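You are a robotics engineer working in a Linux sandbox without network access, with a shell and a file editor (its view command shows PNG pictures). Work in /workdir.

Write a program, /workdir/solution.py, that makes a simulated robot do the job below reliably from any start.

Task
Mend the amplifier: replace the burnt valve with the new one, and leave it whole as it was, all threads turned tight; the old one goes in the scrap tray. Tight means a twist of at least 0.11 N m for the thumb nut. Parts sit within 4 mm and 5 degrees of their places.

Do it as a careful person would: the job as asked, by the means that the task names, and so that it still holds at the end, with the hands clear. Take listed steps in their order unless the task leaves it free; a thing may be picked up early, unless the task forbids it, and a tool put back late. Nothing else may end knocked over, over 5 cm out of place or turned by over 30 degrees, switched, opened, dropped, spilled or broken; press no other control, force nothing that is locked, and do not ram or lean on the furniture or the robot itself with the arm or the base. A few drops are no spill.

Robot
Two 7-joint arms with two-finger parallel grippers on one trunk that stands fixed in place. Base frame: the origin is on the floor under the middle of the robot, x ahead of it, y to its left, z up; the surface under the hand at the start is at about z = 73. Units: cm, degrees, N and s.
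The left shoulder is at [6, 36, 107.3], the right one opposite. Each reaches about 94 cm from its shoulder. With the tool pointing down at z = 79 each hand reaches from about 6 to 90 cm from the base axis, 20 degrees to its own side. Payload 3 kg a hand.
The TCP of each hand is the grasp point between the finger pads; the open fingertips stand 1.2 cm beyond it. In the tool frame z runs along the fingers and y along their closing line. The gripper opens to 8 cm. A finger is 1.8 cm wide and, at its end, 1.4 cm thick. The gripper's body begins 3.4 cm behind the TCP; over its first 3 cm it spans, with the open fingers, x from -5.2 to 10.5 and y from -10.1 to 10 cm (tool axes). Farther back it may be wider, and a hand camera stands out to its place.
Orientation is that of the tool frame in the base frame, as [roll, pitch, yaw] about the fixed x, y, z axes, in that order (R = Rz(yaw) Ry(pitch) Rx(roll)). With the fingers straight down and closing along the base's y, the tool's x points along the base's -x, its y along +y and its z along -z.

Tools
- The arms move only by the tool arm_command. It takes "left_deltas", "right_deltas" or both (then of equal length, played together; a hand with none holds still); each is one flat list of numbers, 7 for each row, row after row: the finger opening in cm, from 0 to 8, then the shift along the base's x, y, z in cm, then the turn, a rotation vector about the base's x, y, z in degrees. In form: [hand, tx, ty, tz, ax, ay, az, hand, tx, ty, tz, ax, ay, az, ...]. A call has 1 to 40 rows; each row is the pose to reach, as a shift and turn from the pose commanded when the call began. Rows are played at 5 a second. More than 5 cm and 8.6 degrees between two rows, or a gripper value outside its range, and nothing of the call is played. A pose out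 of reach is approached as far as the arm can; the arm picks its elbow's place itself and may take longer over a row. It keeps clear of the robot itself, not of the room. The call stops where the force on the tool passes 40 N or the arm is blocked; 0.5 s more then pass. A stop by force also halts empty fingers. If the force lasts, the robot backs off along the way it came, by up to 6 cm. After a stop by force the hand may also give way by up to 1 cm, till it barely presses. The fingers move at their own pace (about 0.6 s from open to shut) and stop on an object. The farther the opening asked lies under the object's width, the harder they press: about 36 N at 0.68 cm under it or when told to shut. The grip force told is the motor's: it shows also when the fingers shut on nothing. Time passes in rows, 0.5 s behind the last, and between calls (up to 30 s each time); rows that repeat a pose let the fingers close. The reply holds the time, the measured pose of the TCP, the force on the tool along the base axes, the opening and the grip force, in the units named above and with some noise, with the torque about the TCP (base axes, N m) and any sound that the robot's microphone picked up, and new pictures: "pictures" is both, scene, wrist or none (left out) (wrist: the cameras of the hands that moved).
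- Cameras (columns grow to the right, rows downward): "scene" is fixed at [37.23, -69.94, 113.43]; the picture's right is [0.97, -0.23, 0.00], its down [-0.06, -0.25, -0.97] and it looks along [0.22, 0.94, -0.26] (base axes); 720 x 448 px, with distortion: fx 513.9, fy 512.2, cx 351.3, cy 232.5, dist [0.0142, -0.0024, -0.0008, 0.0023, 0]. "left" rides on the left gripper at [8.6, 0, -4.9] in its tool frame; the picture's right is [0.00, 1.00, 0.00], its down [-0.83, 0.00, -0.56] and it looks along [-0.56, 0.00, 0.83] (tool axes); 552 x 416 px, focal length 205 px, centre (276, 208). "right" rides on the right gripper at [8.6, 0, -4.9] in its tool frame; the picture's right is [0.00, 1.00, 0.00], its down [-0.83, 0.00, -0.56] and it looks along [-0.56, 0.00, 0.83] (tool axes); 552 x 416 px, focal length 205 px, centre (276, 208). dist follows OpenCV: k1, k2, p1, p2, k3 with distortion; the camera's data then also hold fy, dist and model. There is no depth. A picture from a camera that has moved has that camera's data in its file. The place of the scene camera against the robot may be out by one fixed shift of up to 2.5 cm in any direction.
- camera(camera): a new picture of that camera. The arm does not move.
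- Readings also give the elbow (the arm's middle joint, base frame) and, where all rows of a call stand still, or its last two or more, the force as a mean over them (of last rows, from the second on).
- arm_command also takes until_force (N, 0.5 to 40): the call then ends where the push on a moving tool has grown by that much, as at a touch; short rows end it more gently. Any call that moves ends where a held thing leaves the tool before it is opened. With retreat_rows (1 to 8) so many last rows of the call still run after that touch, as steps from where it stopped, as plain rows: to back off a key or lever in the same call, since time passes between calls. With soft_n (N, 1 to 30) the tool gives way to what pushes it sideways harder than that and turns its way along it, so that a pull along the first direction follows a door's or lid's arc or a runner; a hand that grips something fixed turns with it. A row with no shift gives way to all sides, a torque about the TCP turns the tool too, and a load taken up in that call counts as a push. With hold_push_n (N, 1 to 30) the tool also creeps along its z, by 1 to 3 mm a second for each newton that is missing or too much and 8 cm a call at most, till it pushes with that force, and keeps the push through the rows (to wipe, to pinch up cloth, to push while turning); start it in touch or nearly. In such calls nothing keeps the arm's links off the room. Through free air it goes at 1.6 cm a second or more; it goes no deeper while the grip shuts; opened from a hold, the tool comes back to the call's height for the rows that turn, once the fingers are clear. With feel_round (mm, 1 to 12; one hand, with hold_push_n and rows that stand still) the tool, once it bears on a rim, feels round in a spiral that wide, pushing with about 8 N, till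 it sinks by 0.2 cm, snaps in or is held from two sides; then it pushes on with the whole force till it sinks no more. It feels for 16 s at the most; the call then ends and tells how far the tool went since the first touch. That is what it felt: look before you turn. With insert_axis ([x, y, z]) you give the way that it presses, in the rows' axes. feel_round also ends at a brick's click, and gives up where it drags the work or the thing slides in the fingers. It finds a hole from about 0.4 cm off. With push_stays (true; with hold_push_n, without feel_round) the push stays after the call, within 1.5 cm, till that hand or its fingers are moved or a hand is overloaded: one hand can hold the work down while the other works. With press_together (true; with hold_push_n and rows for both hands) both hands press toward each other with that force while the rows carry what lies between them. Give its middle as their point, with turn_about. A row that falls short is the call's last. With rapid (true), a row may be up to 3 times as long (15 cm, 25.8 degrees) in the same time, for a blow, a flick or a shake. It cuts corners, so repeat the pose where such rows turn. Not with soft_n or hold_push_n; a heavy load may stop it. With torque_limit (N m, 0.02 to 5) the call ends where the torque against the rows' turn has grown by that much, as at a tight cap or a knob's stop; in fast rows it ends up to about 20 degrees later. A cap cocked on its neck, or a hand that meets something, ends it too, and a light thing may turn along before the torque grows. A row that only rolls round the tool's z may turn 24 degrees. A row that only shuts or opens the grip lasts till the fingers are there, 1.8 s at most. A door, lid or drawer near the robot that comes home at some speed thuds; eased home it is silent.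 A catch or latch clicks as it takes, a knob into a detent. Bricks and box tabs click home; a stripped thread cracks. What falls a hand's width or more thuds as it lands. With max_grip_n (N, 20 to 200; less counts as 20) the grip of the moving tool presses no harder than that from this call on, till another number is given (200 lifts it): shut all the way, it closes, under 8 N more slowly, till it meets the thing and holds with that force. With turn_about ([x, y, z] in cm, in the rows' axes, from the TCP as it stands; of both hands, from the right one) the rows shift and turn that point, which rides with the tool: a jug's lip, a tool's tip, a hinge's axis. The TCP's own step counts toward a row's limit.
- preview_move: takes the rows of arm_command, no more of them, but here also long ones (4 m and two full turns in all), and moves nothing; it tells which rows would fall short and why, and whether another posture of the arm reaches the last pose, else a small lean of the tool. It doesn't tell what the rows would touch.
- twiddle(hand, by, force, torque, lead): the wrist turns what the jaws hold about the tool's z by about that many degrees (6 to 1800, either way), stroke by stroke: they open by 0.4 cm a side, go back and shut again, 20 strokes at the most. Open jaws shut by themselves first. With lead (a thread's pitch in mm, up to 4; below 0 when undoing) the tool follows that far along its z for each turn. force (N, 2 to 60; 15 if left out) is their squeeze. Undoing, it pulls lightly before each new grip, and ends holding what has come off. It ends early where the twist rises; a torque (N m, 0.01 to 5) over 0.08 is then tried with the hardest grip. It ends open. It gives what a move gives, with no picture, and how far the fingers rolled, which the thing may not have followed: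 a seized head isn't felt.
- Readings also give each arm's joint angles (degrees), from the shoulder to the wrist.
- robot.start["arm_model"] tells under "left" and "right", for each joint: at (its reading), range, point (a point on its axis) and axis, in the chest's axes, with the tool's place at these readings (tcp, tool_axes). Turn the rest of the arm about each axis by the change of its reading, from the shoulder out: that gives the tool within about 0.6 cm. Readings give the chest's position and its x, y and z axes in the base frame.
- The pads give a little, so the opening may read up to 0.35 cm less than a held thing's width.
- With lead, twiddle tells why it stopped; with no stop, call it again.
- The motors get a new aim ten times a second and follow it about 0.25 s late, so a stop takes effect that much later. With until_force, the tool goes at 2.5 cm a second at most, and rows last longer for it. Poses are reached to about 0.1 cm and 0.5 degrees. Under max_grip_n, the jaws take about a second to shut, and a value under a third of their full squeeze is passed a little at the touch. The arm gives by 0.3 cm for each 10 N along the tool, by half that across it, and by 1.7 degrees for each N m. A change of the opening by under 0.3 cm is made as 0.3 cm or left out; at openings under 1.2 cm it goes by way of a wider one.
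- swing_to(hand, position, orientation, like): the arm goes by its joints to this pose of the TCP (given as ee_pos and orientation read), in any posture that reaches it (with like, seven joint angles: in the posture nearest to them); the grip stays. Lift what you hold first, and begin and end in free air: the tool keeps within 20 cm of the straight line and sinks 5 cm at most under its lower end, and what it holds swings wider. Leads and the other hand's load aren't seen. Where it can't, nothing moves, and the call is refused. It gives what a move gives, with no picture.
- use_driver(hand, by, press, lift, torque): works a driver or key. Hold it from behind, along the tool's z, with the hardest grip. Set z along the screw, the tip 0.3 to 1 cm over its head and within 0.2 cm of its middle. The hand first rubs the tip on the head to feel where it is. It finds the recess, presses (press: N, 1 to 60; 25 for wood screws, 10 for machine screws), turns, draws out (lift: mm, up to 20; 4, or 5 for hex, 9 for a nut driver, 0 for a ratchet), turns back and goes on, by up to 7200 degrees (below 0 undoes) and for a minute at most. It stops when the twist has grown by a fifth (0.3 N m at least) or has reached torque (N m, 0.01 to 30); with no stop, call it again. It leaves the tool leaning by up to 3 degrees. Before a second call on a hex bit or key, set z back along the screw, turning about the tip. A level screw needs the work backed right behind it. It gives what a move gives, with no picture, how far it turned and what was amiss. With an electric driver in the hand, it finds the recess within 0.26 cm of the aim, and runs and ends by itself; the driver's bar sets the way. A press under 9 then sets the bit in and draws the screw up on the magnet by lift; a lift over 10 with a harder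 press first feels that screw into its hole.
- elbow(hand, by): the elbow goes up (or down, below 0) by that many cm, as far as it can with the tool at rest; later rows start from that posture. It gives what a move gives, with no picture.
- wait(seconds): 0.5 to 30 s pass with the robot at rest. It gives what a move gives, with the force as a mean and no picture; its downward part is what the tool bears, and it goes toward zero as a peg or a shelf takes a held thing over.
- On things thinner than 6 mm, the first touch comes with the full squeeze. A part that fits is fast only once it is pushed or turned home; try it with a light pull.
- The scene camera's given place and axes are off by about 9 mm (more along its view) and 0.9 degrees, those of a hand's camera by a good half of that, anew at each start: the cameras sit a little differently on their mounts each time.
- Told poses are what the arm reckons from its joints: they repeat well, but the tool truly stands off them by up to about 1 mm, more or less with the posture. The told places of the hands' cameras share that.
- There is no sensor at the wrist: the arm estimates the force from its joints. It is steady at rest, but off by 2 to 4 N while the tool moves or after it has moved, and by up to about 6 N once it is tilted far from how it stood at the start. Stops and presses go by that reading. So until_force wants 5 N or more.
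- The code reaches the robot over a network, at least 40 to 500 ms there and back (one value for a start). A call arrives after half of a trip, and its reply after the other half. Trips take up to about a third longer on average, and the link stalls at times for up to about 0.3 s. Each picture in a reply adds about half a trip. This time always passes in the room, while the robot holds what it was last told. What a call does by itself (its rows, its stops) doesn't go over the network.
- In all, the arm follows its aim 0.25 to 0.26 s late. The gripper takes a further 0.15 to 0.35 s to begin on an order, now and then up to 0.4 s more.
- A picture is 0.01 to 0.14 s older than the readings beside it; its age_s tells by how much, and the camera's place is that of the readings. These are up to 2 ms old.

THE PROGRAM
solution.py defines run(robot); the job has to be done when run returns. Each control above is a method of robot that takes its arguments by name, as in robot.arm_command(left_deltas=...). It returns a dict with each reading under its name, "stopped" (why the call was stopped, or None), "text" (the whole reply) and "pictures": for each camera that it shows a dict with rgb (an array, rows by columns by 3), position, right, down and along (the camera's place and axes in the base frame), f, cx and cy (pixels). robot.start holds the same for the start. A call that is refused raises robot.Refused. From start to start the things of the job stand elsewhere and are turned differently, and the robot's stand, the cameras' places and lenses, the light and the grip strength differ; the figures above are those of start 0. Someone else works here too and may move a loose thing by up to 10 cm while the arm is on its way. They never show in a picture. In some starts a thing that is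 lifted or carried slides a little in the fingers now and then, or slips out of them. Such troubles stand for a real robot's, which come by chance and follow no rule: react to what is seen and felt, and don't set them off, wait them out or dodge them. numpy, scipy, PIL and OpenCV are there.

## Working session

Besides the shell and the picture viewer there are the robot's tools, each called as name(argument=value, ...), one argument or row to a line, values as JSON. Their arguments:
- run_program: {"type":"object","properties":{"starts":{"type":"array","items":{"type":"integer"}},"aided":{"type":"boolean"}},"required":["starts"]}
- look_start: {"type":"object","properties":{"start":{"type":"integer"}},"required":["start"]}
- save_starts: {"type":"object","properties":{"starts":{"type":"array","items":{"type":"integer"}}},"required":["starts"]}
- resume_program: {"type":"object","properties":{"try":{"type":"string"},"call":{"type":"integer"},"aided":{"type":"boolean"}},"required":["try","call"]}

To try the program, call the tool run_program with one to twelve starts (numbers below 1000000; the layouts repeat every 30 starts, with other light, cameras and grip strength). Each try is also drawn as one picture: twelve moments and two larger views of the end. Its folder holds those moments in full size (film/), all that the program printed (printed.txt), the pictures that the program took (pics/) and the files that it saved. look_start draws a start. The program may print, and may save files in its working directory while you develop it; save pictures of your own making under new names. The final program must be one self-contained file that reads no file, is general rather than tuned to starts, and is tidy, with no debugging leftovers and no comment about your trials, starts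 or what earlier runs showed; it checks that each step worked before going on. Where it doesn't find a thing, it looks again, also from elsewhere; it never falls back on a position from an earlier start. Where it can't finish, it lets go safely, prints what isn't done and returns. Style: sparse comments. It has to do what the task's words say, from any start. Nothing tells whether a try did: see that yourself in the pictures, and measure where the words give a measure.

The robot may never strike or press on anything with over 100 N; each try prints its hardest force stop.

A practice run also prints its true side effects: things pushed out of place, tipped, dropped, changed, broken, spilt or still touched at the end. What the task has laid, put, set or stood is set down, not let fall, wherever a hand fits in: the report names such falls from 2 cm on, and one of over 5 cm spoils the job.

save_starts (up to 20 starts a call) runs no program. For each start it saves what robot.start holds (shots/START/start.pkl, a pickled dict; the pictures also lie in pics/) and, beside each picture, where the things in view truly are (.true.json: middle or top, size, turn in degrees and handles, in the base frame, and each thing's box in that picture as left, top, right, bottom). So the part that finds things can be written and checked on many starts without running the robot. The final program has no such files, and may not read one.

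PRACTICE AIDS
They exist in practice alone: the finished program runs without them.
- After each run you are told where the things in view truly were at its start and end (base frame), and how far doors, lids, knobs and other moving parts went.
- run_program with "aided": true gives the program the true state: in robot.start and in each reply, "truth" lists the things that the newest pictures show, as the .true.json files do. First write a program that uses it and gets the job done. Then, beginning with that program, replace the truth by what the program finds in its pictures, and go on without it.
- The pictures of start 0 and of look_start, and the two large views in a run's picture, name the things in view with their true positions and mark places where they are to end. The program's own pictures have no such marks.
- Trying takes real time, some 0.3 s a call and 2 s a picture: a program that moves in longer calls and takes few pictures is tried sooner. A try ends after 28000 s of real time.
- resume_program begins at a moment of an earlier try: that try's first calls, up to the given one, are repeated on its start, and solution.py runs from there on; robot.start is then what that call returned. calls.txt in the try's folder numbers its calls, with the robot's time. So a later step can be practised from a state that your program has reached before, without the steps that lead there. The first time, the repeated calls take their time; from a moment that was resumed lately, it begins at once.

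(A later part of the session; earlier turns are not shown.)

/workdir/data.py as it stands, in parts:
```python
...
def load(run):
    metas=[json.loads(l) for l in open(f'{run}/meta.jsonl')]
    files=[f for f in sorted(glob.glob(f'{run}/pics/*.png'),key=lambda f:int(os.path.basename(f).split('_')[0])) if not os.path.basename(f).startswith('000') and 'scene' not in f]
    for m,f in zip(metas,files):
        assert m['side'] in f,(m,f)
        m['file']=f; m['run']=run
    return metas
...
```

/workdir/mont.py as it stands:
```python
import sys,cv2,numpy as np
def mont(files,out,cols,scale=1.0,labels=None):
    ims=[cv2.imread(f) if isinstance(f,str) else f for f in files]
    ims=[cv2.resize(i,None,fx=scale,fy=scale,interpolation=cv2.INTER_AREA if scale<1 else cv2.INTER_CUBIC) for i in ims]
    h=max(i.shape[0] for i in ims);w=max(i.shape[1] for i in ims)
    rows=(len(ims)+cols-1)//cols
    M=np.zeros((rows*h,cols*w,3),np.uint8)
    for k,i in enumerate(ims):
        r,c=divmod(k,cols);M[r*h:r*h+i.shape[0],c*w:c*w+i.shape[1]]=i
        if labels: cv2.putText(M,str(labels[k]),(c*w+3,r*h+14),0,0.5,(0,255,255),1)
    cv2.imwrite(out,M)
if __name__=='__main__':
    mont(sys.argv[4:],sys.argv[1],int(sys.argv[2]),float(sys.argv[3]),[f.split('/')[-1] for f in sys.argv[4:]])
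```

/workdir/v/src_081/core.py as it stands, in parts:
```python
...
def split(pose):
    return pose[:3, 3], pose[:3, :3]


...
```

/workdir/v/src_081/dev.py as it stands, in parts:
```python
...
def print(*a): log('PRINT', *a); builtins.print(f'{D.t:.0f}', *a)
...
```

View /tmp/fin.png

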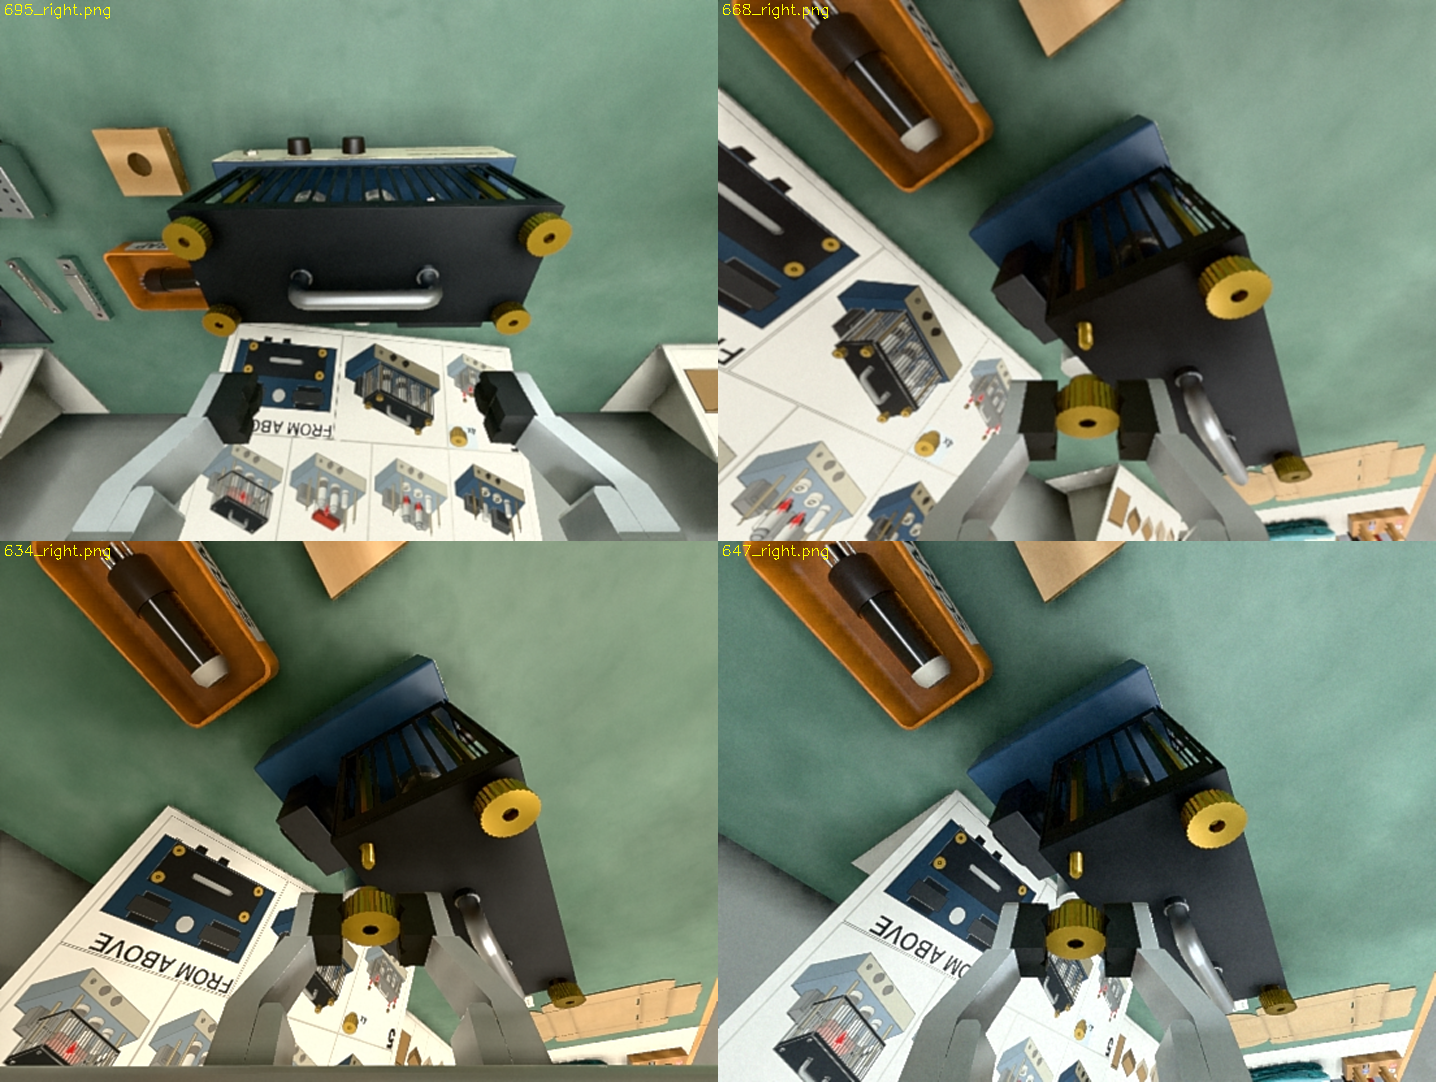

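```bash
cd /workdir && sed -n 1620,1736p solution.py; sed -n 1868,1929p solution.py; ls runs/081_start1066/pics | grep png | tr '\n' ' '; cat runs/081_start1066/pics/634_right.json | head -30
```

```text
    # Stripping and rebuilding

    def take_off(self, part):
        arm = part.arm
        if part.fitted and part in self.nuts:
            part.berth = self.free_place(arm, Load(part, NUT))
            self.unscrew(part)
        else:
            if part.fitted:
                self.check_amp(arm)
            found = arm, _, seen = self.find(part)
            if seen.floor == BENCH and seen.share >= part.sure:
                part.fitted = False
                return
            self.pick(part, found, aside=True)
        self.put_aside(arm)

    def unscrew(self, nut):
        arm, load = nut.arm, Load(nut, NUT)
        self.check_amp(arm)
        axis = arm.amp.at(*nut.seat[:2])
        arm.travel(level(axis, 92), arm.stroke_start(1, axis), 2.8)
        nut.fitted, nut.near = False, level(axis, PLATE + 1)
        arm.trim()
        arm.reach_down(90.3)
        arm.strokes(11, 1, axis)
        arm.release(2.8)
        arm.go(arm.aim, upright(nut.berth.yaw))
        arm.grip(load)
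        if arm.touch(arm.aim[2] + 1.5, 8.0, 0.3) is not None:
            arm.release(2.8)
            raise Setback("a thumb nut is still on its thread")

    def put_back(self, part):
        """Lower the damper or the cage on to its seat, probing round where it stands on something."""
        view = self.check_amp(part.arm)
        if part.fitted and part.at_home(self.find(part)[2]):
            return
        if part is self.cage and not part.fitted and not self.damper.at_home(self.damper.home().again(view)):
            self.put_back(self.damper)
        arm, home = self.fetch(part), part.home()
        pos, rot = arm.load.hand_for(home.pose)
        self.convey(arm, level(pos, 91 + pos[2] - home.floor), rot)
        self.check_hold(arm, arm.look())
        pos, rot = arm.load.hand_for(home.pose)
        arm.go(level(pos, arm.aim[2]), rot)
        arm.trim()
        for offset in PROBES:
            arm.go(level(pos + offset, arm.aim[2]))
            touched = arm.touch(pos[2] - 0.7)
            if touched and 0.3 < touched - pos[2] < 0.7:  # caught just short of its seat
                touched = arm.feel_in()
            if touched is None or touched < pos[2] + 0.3:
                break
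            arm.go(level(arm.aim, max(touched + 0.7, pos[2] + 1.7)))
        if touched is None or touched > pos[2] + 0.3:
            if touched and part is self.damper:  # its hollows may face up
                self.turn_over()
            raise Setback(f"the {part.name} did not find its seat")
        arm.release(arm.load.grasp.opening)
        part.fitted, part.yaw = True, home.place.yaw
        arm.go(arm.aim + 7 * UP, step=1.5)
        if not part.at_home(home.again(arm.look())):
            part.astray = True
            raise Setback(f"the {part.name} does not sit in its place")

    def screw_on(self, nut):
        arm = nut.arm
        self.check_amp(arm)
        axis = arm.amp.at(*nut.seat[:2])
        if nut.fitted:
            arm.travel(level(axis, 92), arm.stroke_start(-1, axis), 2.8)
            arm.reach_down(90.72)
        else:
            axis = self.set_on_stud(self.fetch(nut), axis)
        arm.strokes(11, -1, axis)  # more than the thread is long: the pads slip once the nut is home
        tight = arm.tighten(axis)
        nut.fitted = arm.gap > 1.6
        arm.release(2.8)
        if not nut.fitted:
            raise Setback("a thumb nut is not on its stud")
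        arm.go(level(axis, 92.4), step=1.5)
        arm.release(0.0)
        if all((arm.touch(91.3, step=0.2) or 0) > 91.7 for _ in range(2)):
            self.take_off(nut)
            raise Setback("a thumb nut has not run down its stud")
        arm.rise()
        if not tight:
            raise Setback("a thumb nut does not feel tight")

    def set_on_stud(self, arm, axis):
        """Set the held nut on its stud; gives the stud's place as seen from close by."""
        nut = arm.load.part
        rot = arm.aim_rot if arm.strain(axis, arm.aim_rot) < 0.3 else arm.facing(axis, -30)
        if arm.aim[2] < PLATE:
            self.via_side(arm, rot)
        self.convey(arm, level(axis, 92.9), rot)
        view = arm.look()
        if self.check_hold(arm, view):
            raise Setback("a thumb nut has slid in the fingers")
        place, _ = search(view, stud_marks([nut], True), arm.amp.at(), 0.5, 0.1, [arm.amp.yaw])
        found, share = fit(view, lambda n: [level(n, 0) + STUD_END], place.at(*nut.seat[:2])[:2], np.ones(2), ["olive"])
        if share > 0.6 and 0.1 < apart(found, axis) < 0.7:
            axis = level(found, 0)
        arm.go(level(axis, 92))
        arm.trim()
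        touched = arm.touch(90.45, step=0.15)
        if touched is not None and touched > 91.05:
            touched = arm.feel_in()
        if touched is None or touched > 91.05:
            raise Setback("a thumb nut did not find its stud")
        arm.release(2.8)
        nut.fitted, nut.near = True, level(axis, PLATE + 1)
        arm.go(level(axis, 90.72))
        arm.go(arm.aim, arm.stroke_start(-1, axis))
        return axis

        axis, rot = arm.amp.at(0, self.socket), upright(arm.amp.yaw - 90)
        if not taken:
            self.fetch(valve)
            self.pass_to_left()
            arm.travel(level(axis, 89), rot)
            arm.trim()
            self.find_socket(arm, axis)
            arm.release(4.4)
            valve.near = axis
            arm.go(level(axis, arm.aim[2]))
        else:
            arm.travel(level(axis, 90), rot, 4.4)
        arm.reach_down(85.7)
        arm.grip(Load(valve, STANDING_VALVE))
        self.press_home(arm, axis)

    def press_home(self, arm, axis):
        """Push the held valve down till it snaps in, let go, and feel where its top stands."""
        load, arm.load, arm.sounds = arm.load, None, ""
        for force in (25, 36):
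            if "snap" not in arm.sounds:
                arm.move(level(arm.aim, 83.7), step=0.15, until_force=force)
                arm.go(level(arm.aim, 85.6))
        arm.peel_off()
        arm.go(level(axis, 91), step=1.5)
        arm.release(0.0)
        if arm.gap > 2:
            arm.load = load
            raise Setback("the new valve came out again with the fingers")
        top = arm.touch(88.2, step=0.2)
        if top is not None and "snap" not in arm.sounds.rpartition("pop")[2]:
            arm.move(level(axis, 87), step=0.15, until_force=36)
        arm.go(level(axis, 91))
        if top is None or top > 89 and "snap" not in arm.sounds.rpartition("pop")[2]:
            raise Setback("the new valve has not snapped home")

    def find_socket(self, arm, axis):
        """Probe with the held valve till its spigot drops into the socket."""
        heights = []
        for offset in PROBES:
            arm.go(level(axis + offset, arm.aim[2]))
            heights.append(arm.touch(85.0))
            if heights[-1] is None:
                raise Setback("the new valve did not meet its socket")
            if heights[-1] < max(86.2, max(heights) - 0.6):
                return
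            arm.go(level(arm.aim, heights[-1] + 1.4))
            if heights[-1] > heights[0] + 0.6:
                arm.go(level(axis, arm.aim[2]))
                arm.touch(85.0)
                return
        raise Setback("the new valve did not find its socket")


def run(robot):
    job = Job(robot)
    steps = job.steps()
    while steps and job.attempt(*steps[0][1:]):
        del steps[0]
    clear = job.attempt(job.finish) or job.attempt(job.let_go)
    undone = [name for name, *_ in steps] + ["get the hands empty and clear"] * (not clear)
    print("Not done: " + "; ".join(undone) if undone else "The amplifier is mended.")
000_left.png 000_right.png 000_scene.png 004_left.png 006_left.png 009_left.png 011_left.png 013_left.png 016_left.png 018_left.png 022_right.png 025_right.png 027_right.png 029_right.png 032_right.png 034_right.png 036_right.png 039_right.png 043_right.png 086_right.png 091_right.png 131_left.png 134_left.png 170_left.png 174_left.png 208_left.png 210_left.png 213_left.png 216_left.png 218_left.png 232_left.png 234_left.png 238_left.png 242_left.png 244_left.png 258_left.png 279_right.png 283_right.png 289_right.png 292_left.png 295_right.png 297_right.png 301_right.png 307_right.png 309_right.png 320_right.png 325_right.png 327_right.png 367_left.png 369_left.png 373_left.png 375_left.png 382_left.png 388_left.png 392_left.png 394_left.png 398_left.png 400_left.png 406_left.png 414_left.png 417_left.png 419_left.png 422_left.png 426_left.png 431_left.png 433_left.png 442_left.png 476_left.png 479_left.png 482_left.png 486_left.png 491_left.png 493_left.png 502_left.png 536_right.png 539_right.png 542_right.png 546_right.png 553_right.png 555_right.png 563_right.png 609_right.png 611_right.png 614_right.png 618_right.png 623_right.png 625_right.png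 634_right.png {"position": [57.04, -2.27, 97.78], "right": [-0.8654, 0.501, 0.0024], "down": [0.4158, 0.7156, 0.5614], "along": [0.2795, 0.4869, -0.8276], "f": 205.4, "cx": 276.0, "cy": 208.0, "age_s": 0.101}
```

```bash
cd /workdir && cat > /tmp/sel.py <<'E'
import json, glob, sys
for s in (1066,):
    for f in sorted(glob.glob(f'runs/081_start{s}/pics/*_left.json')):
        n=int(f.split('/')[-1][:3])
        if 360<n<450:
            d=json.load(open(f)); print(n,d['position'],d['along'])
E
python3 /tmp/sel.py; python3 mont.py /tmp/m.png 4 0.7 runs/081_start1066/pics/{367,369,382,388,400,406,414,417,422,431,433,442}_left.png
```

```text
367 [49.83, 13.9, 101.87] [0.5611, 0.0033, -0.8278]
369 [40.82, 48.91, 101.89] [0.5609, 0.0017, -0.8278]
373 [35.85, 48.75, 86.27] [0.5604, -0.0029, -0.8282]
375 [35.78, 48.83, 82.77] [0.5607, -0.0028, -0.828]
382 [58.45, 20.87, 97.24] [0.0045, -0.5625, -0.8267]
388 [58.41, 20.8, 99.79] [0.0051, -0.5621, -0.827]
392 [49.87, 14.06, 101.76] [0.5651, 0.0014, -0.8251]
394 [53.74, 43.02, 110.75] [0.5647, 0.0007, -0.8253]
398 [57.38, 51.53, 96.97] [-0.0005, -0.5658, -0.8245]
400 [57.4, 51.54, 93.49] [-0.0, -0.5658, -0.8246]
406 [58.47, 22.62, 107.95] [0.0004, -0.5674, -0.8234]
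414 [58.5, 22.71, 103.2] [0.0005, -0.567, -0.8237]
417 [49.83, 13.95, 101.84] [0.5611, -0.0001, -0.8277]
419 [44.13, 42.41, 101.86] [0.5609, -0.0014, -0.8279]
422 [39.14, 44.53, 87.26] [0.5431, -0.1443, -0.8272]
426 [45.25, 50.61, 87.29] [0.1413, -0.5422, -0.8283]
431 [39.44, 44.51, 86.34] [0.539, -0.1456, -0.8297]
433 [39.42, 44.55, 82.82] [0.539, -0.1458, -0.8296]
442 [47.31, 24.98, 97.81] [0.5393, -0.1452, -0.8295]
```

View /tmp/m.png

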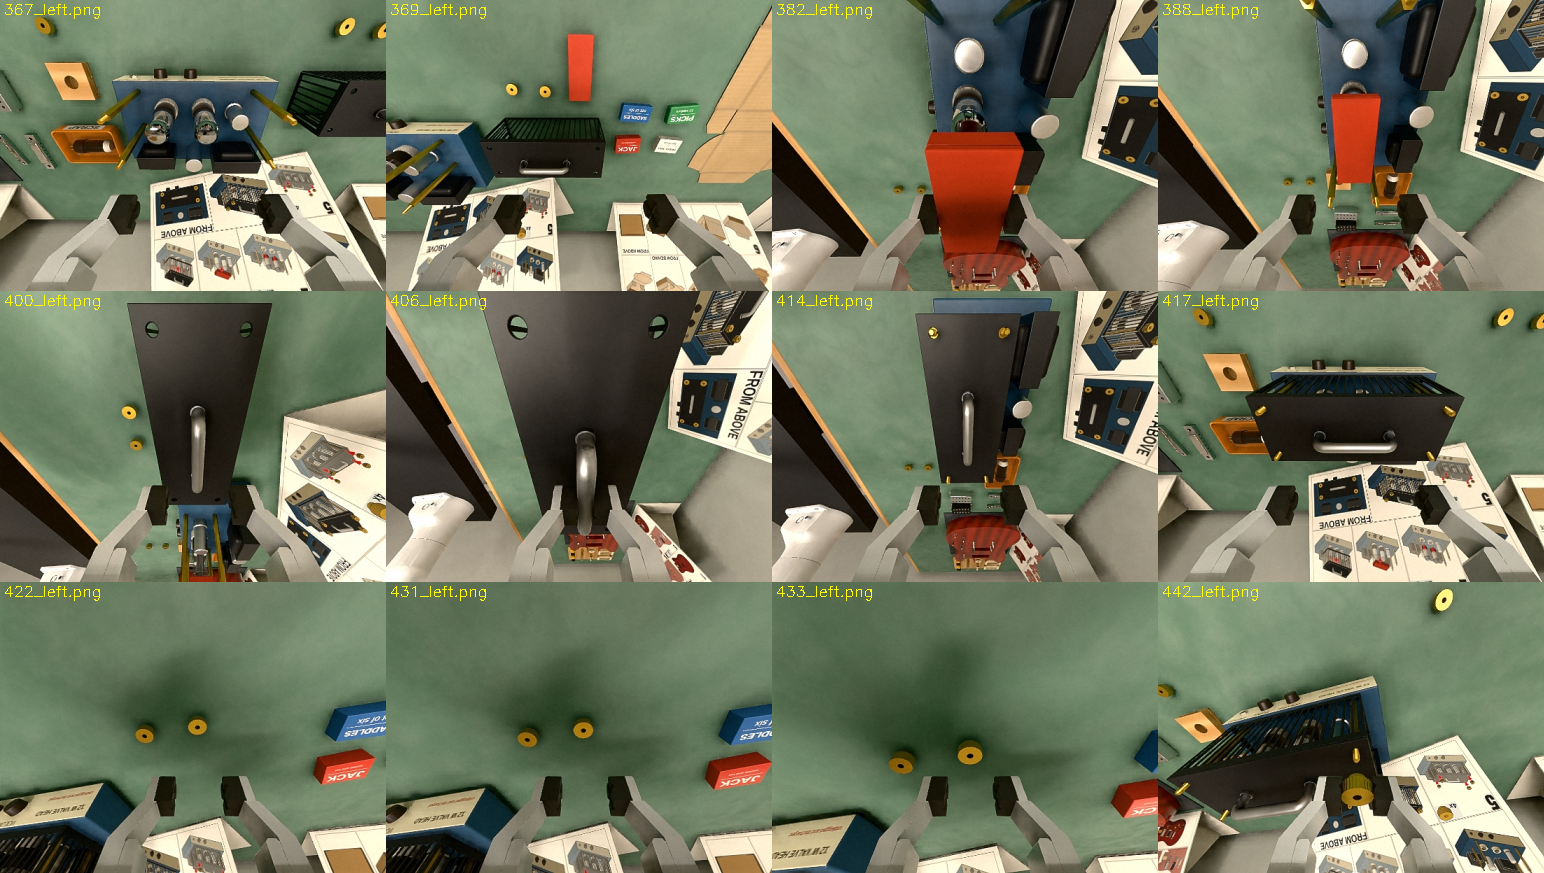

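```bash
cd /workdir && cat > /tmp/sel.py <<'E'
import json, glob, numpy as np, cv2
C={1056:(58.6,19),1057:(58.6,9),1058:(58.6,4),1059:(58.6,4),1060:(68.6,-1),1061:(58.6,9),1062:(58.6,9),1063:(58.6,9),1064:(58.6,9),1065:(58.6,9),1066:(58.6,14),1067:(63.6,14)}
tiles=[];nuts=[]
for s,(cx,cy) in C.items():
    L=[(f,json.load(open(f))) for f in sorted(glob.glob(f'runs/081_start{s}/pics/*_left.json'))]
    over=[i for i,(f,d) in enumerate(L) if abs(d['position'][0]-cx)<1.5 and abs(d['position'][1]-cy-8.6)<1.5 and d['position'][2]>106]
    k=over[-1]
    f=[f for f,d in L[:k] if abs(d['position'][0]-cx+8.7)<1 and abs(d['position'][1]-cy)<1][-1]
    im=cv2.imread(f[:-5]+'.png')[70:270,130:430]; im=cv2.resize(im,None,fx=1.25,fy=1.25)
    cv2.putText(im,f'{s} {f.split("/")[-1][:3]}',(4,16),0,0.55,(0,255,255),1); tiles.append(im)
    R=[(f,json.load(open(f))) for f in sorted(glob.glob(f'runs/081_start{s}/pics/*_right.json'))]
    f,d=[(f,d) for f,d in R if 96.5<d['position'][2]<99 and np.hypot(d['position'][0]-cx-2.8,d['position'][1]-cy+8.8)<10][-1]
    p=np.array([cx-2.8,cy-8.8,90.2])-d['position']
    u=d['cx']+d['f']*(p@d['right'])/(p@d['along']); v=d['cy']+d['f']*(p@d['down'])/(p@d['along'])
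    im=cv2.getRectSubPix(cv2.imread(f[:-5]+'.png'),(90,90),(float(u),float(v))); im=cv2.resize(im,None,fx=2.8,fy=2.8,interpolation=cv2.INTER_CUBIC)
    cv2.putText(im,f'{s}',(4,16),0,0.55,(0,255,255),1); nuts.append(im)
g=lambda t,n:np.vstack([np.hstack(t[i:i+n]) for i in range(0,len(t),n)])
a,b=g(tiles,4),g(nuts,6)
w=max(a.shape[1],b.shape[1]); pad=lambda x:np.pad(x,((0,0),(0,w-x.shape[1]),(0,0)))
cv2.imwrite('/tmp/chk.png',np.vstack([pad(a),pad(b)]))
E
python3 /tmp/sel.py
```

```text
(no output)
```

View /tmp/chk.png

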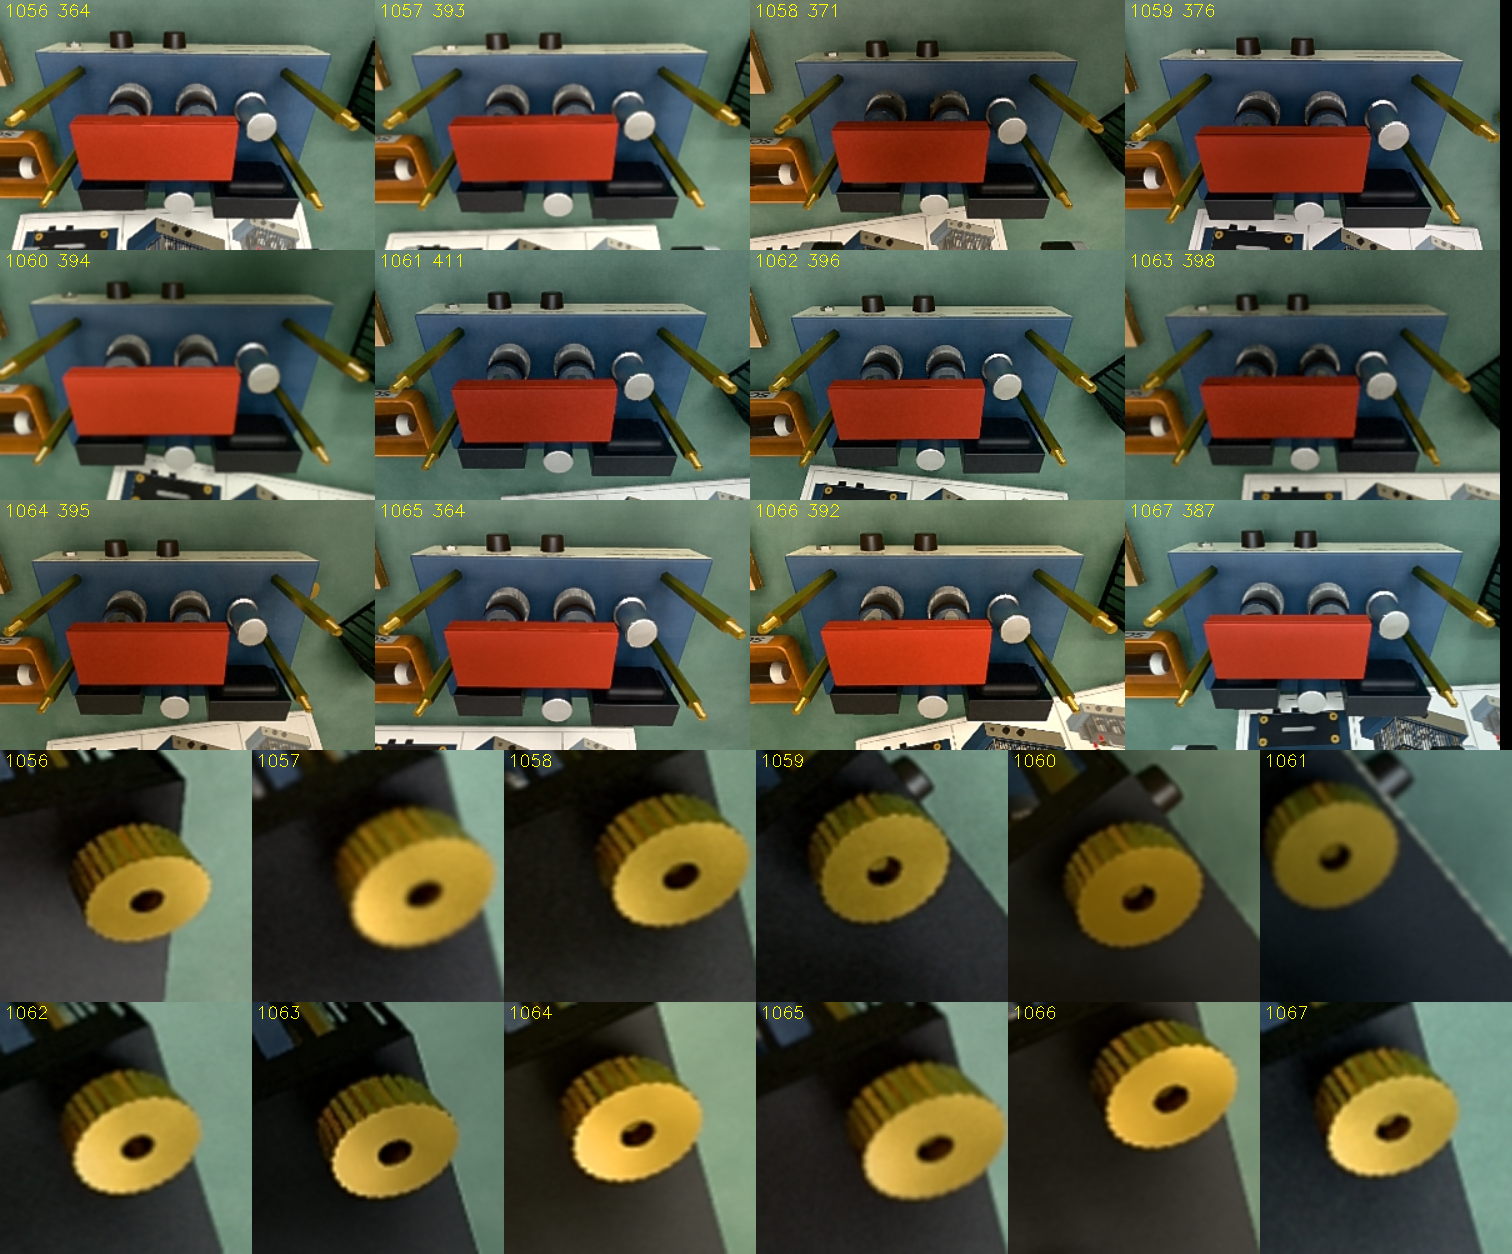

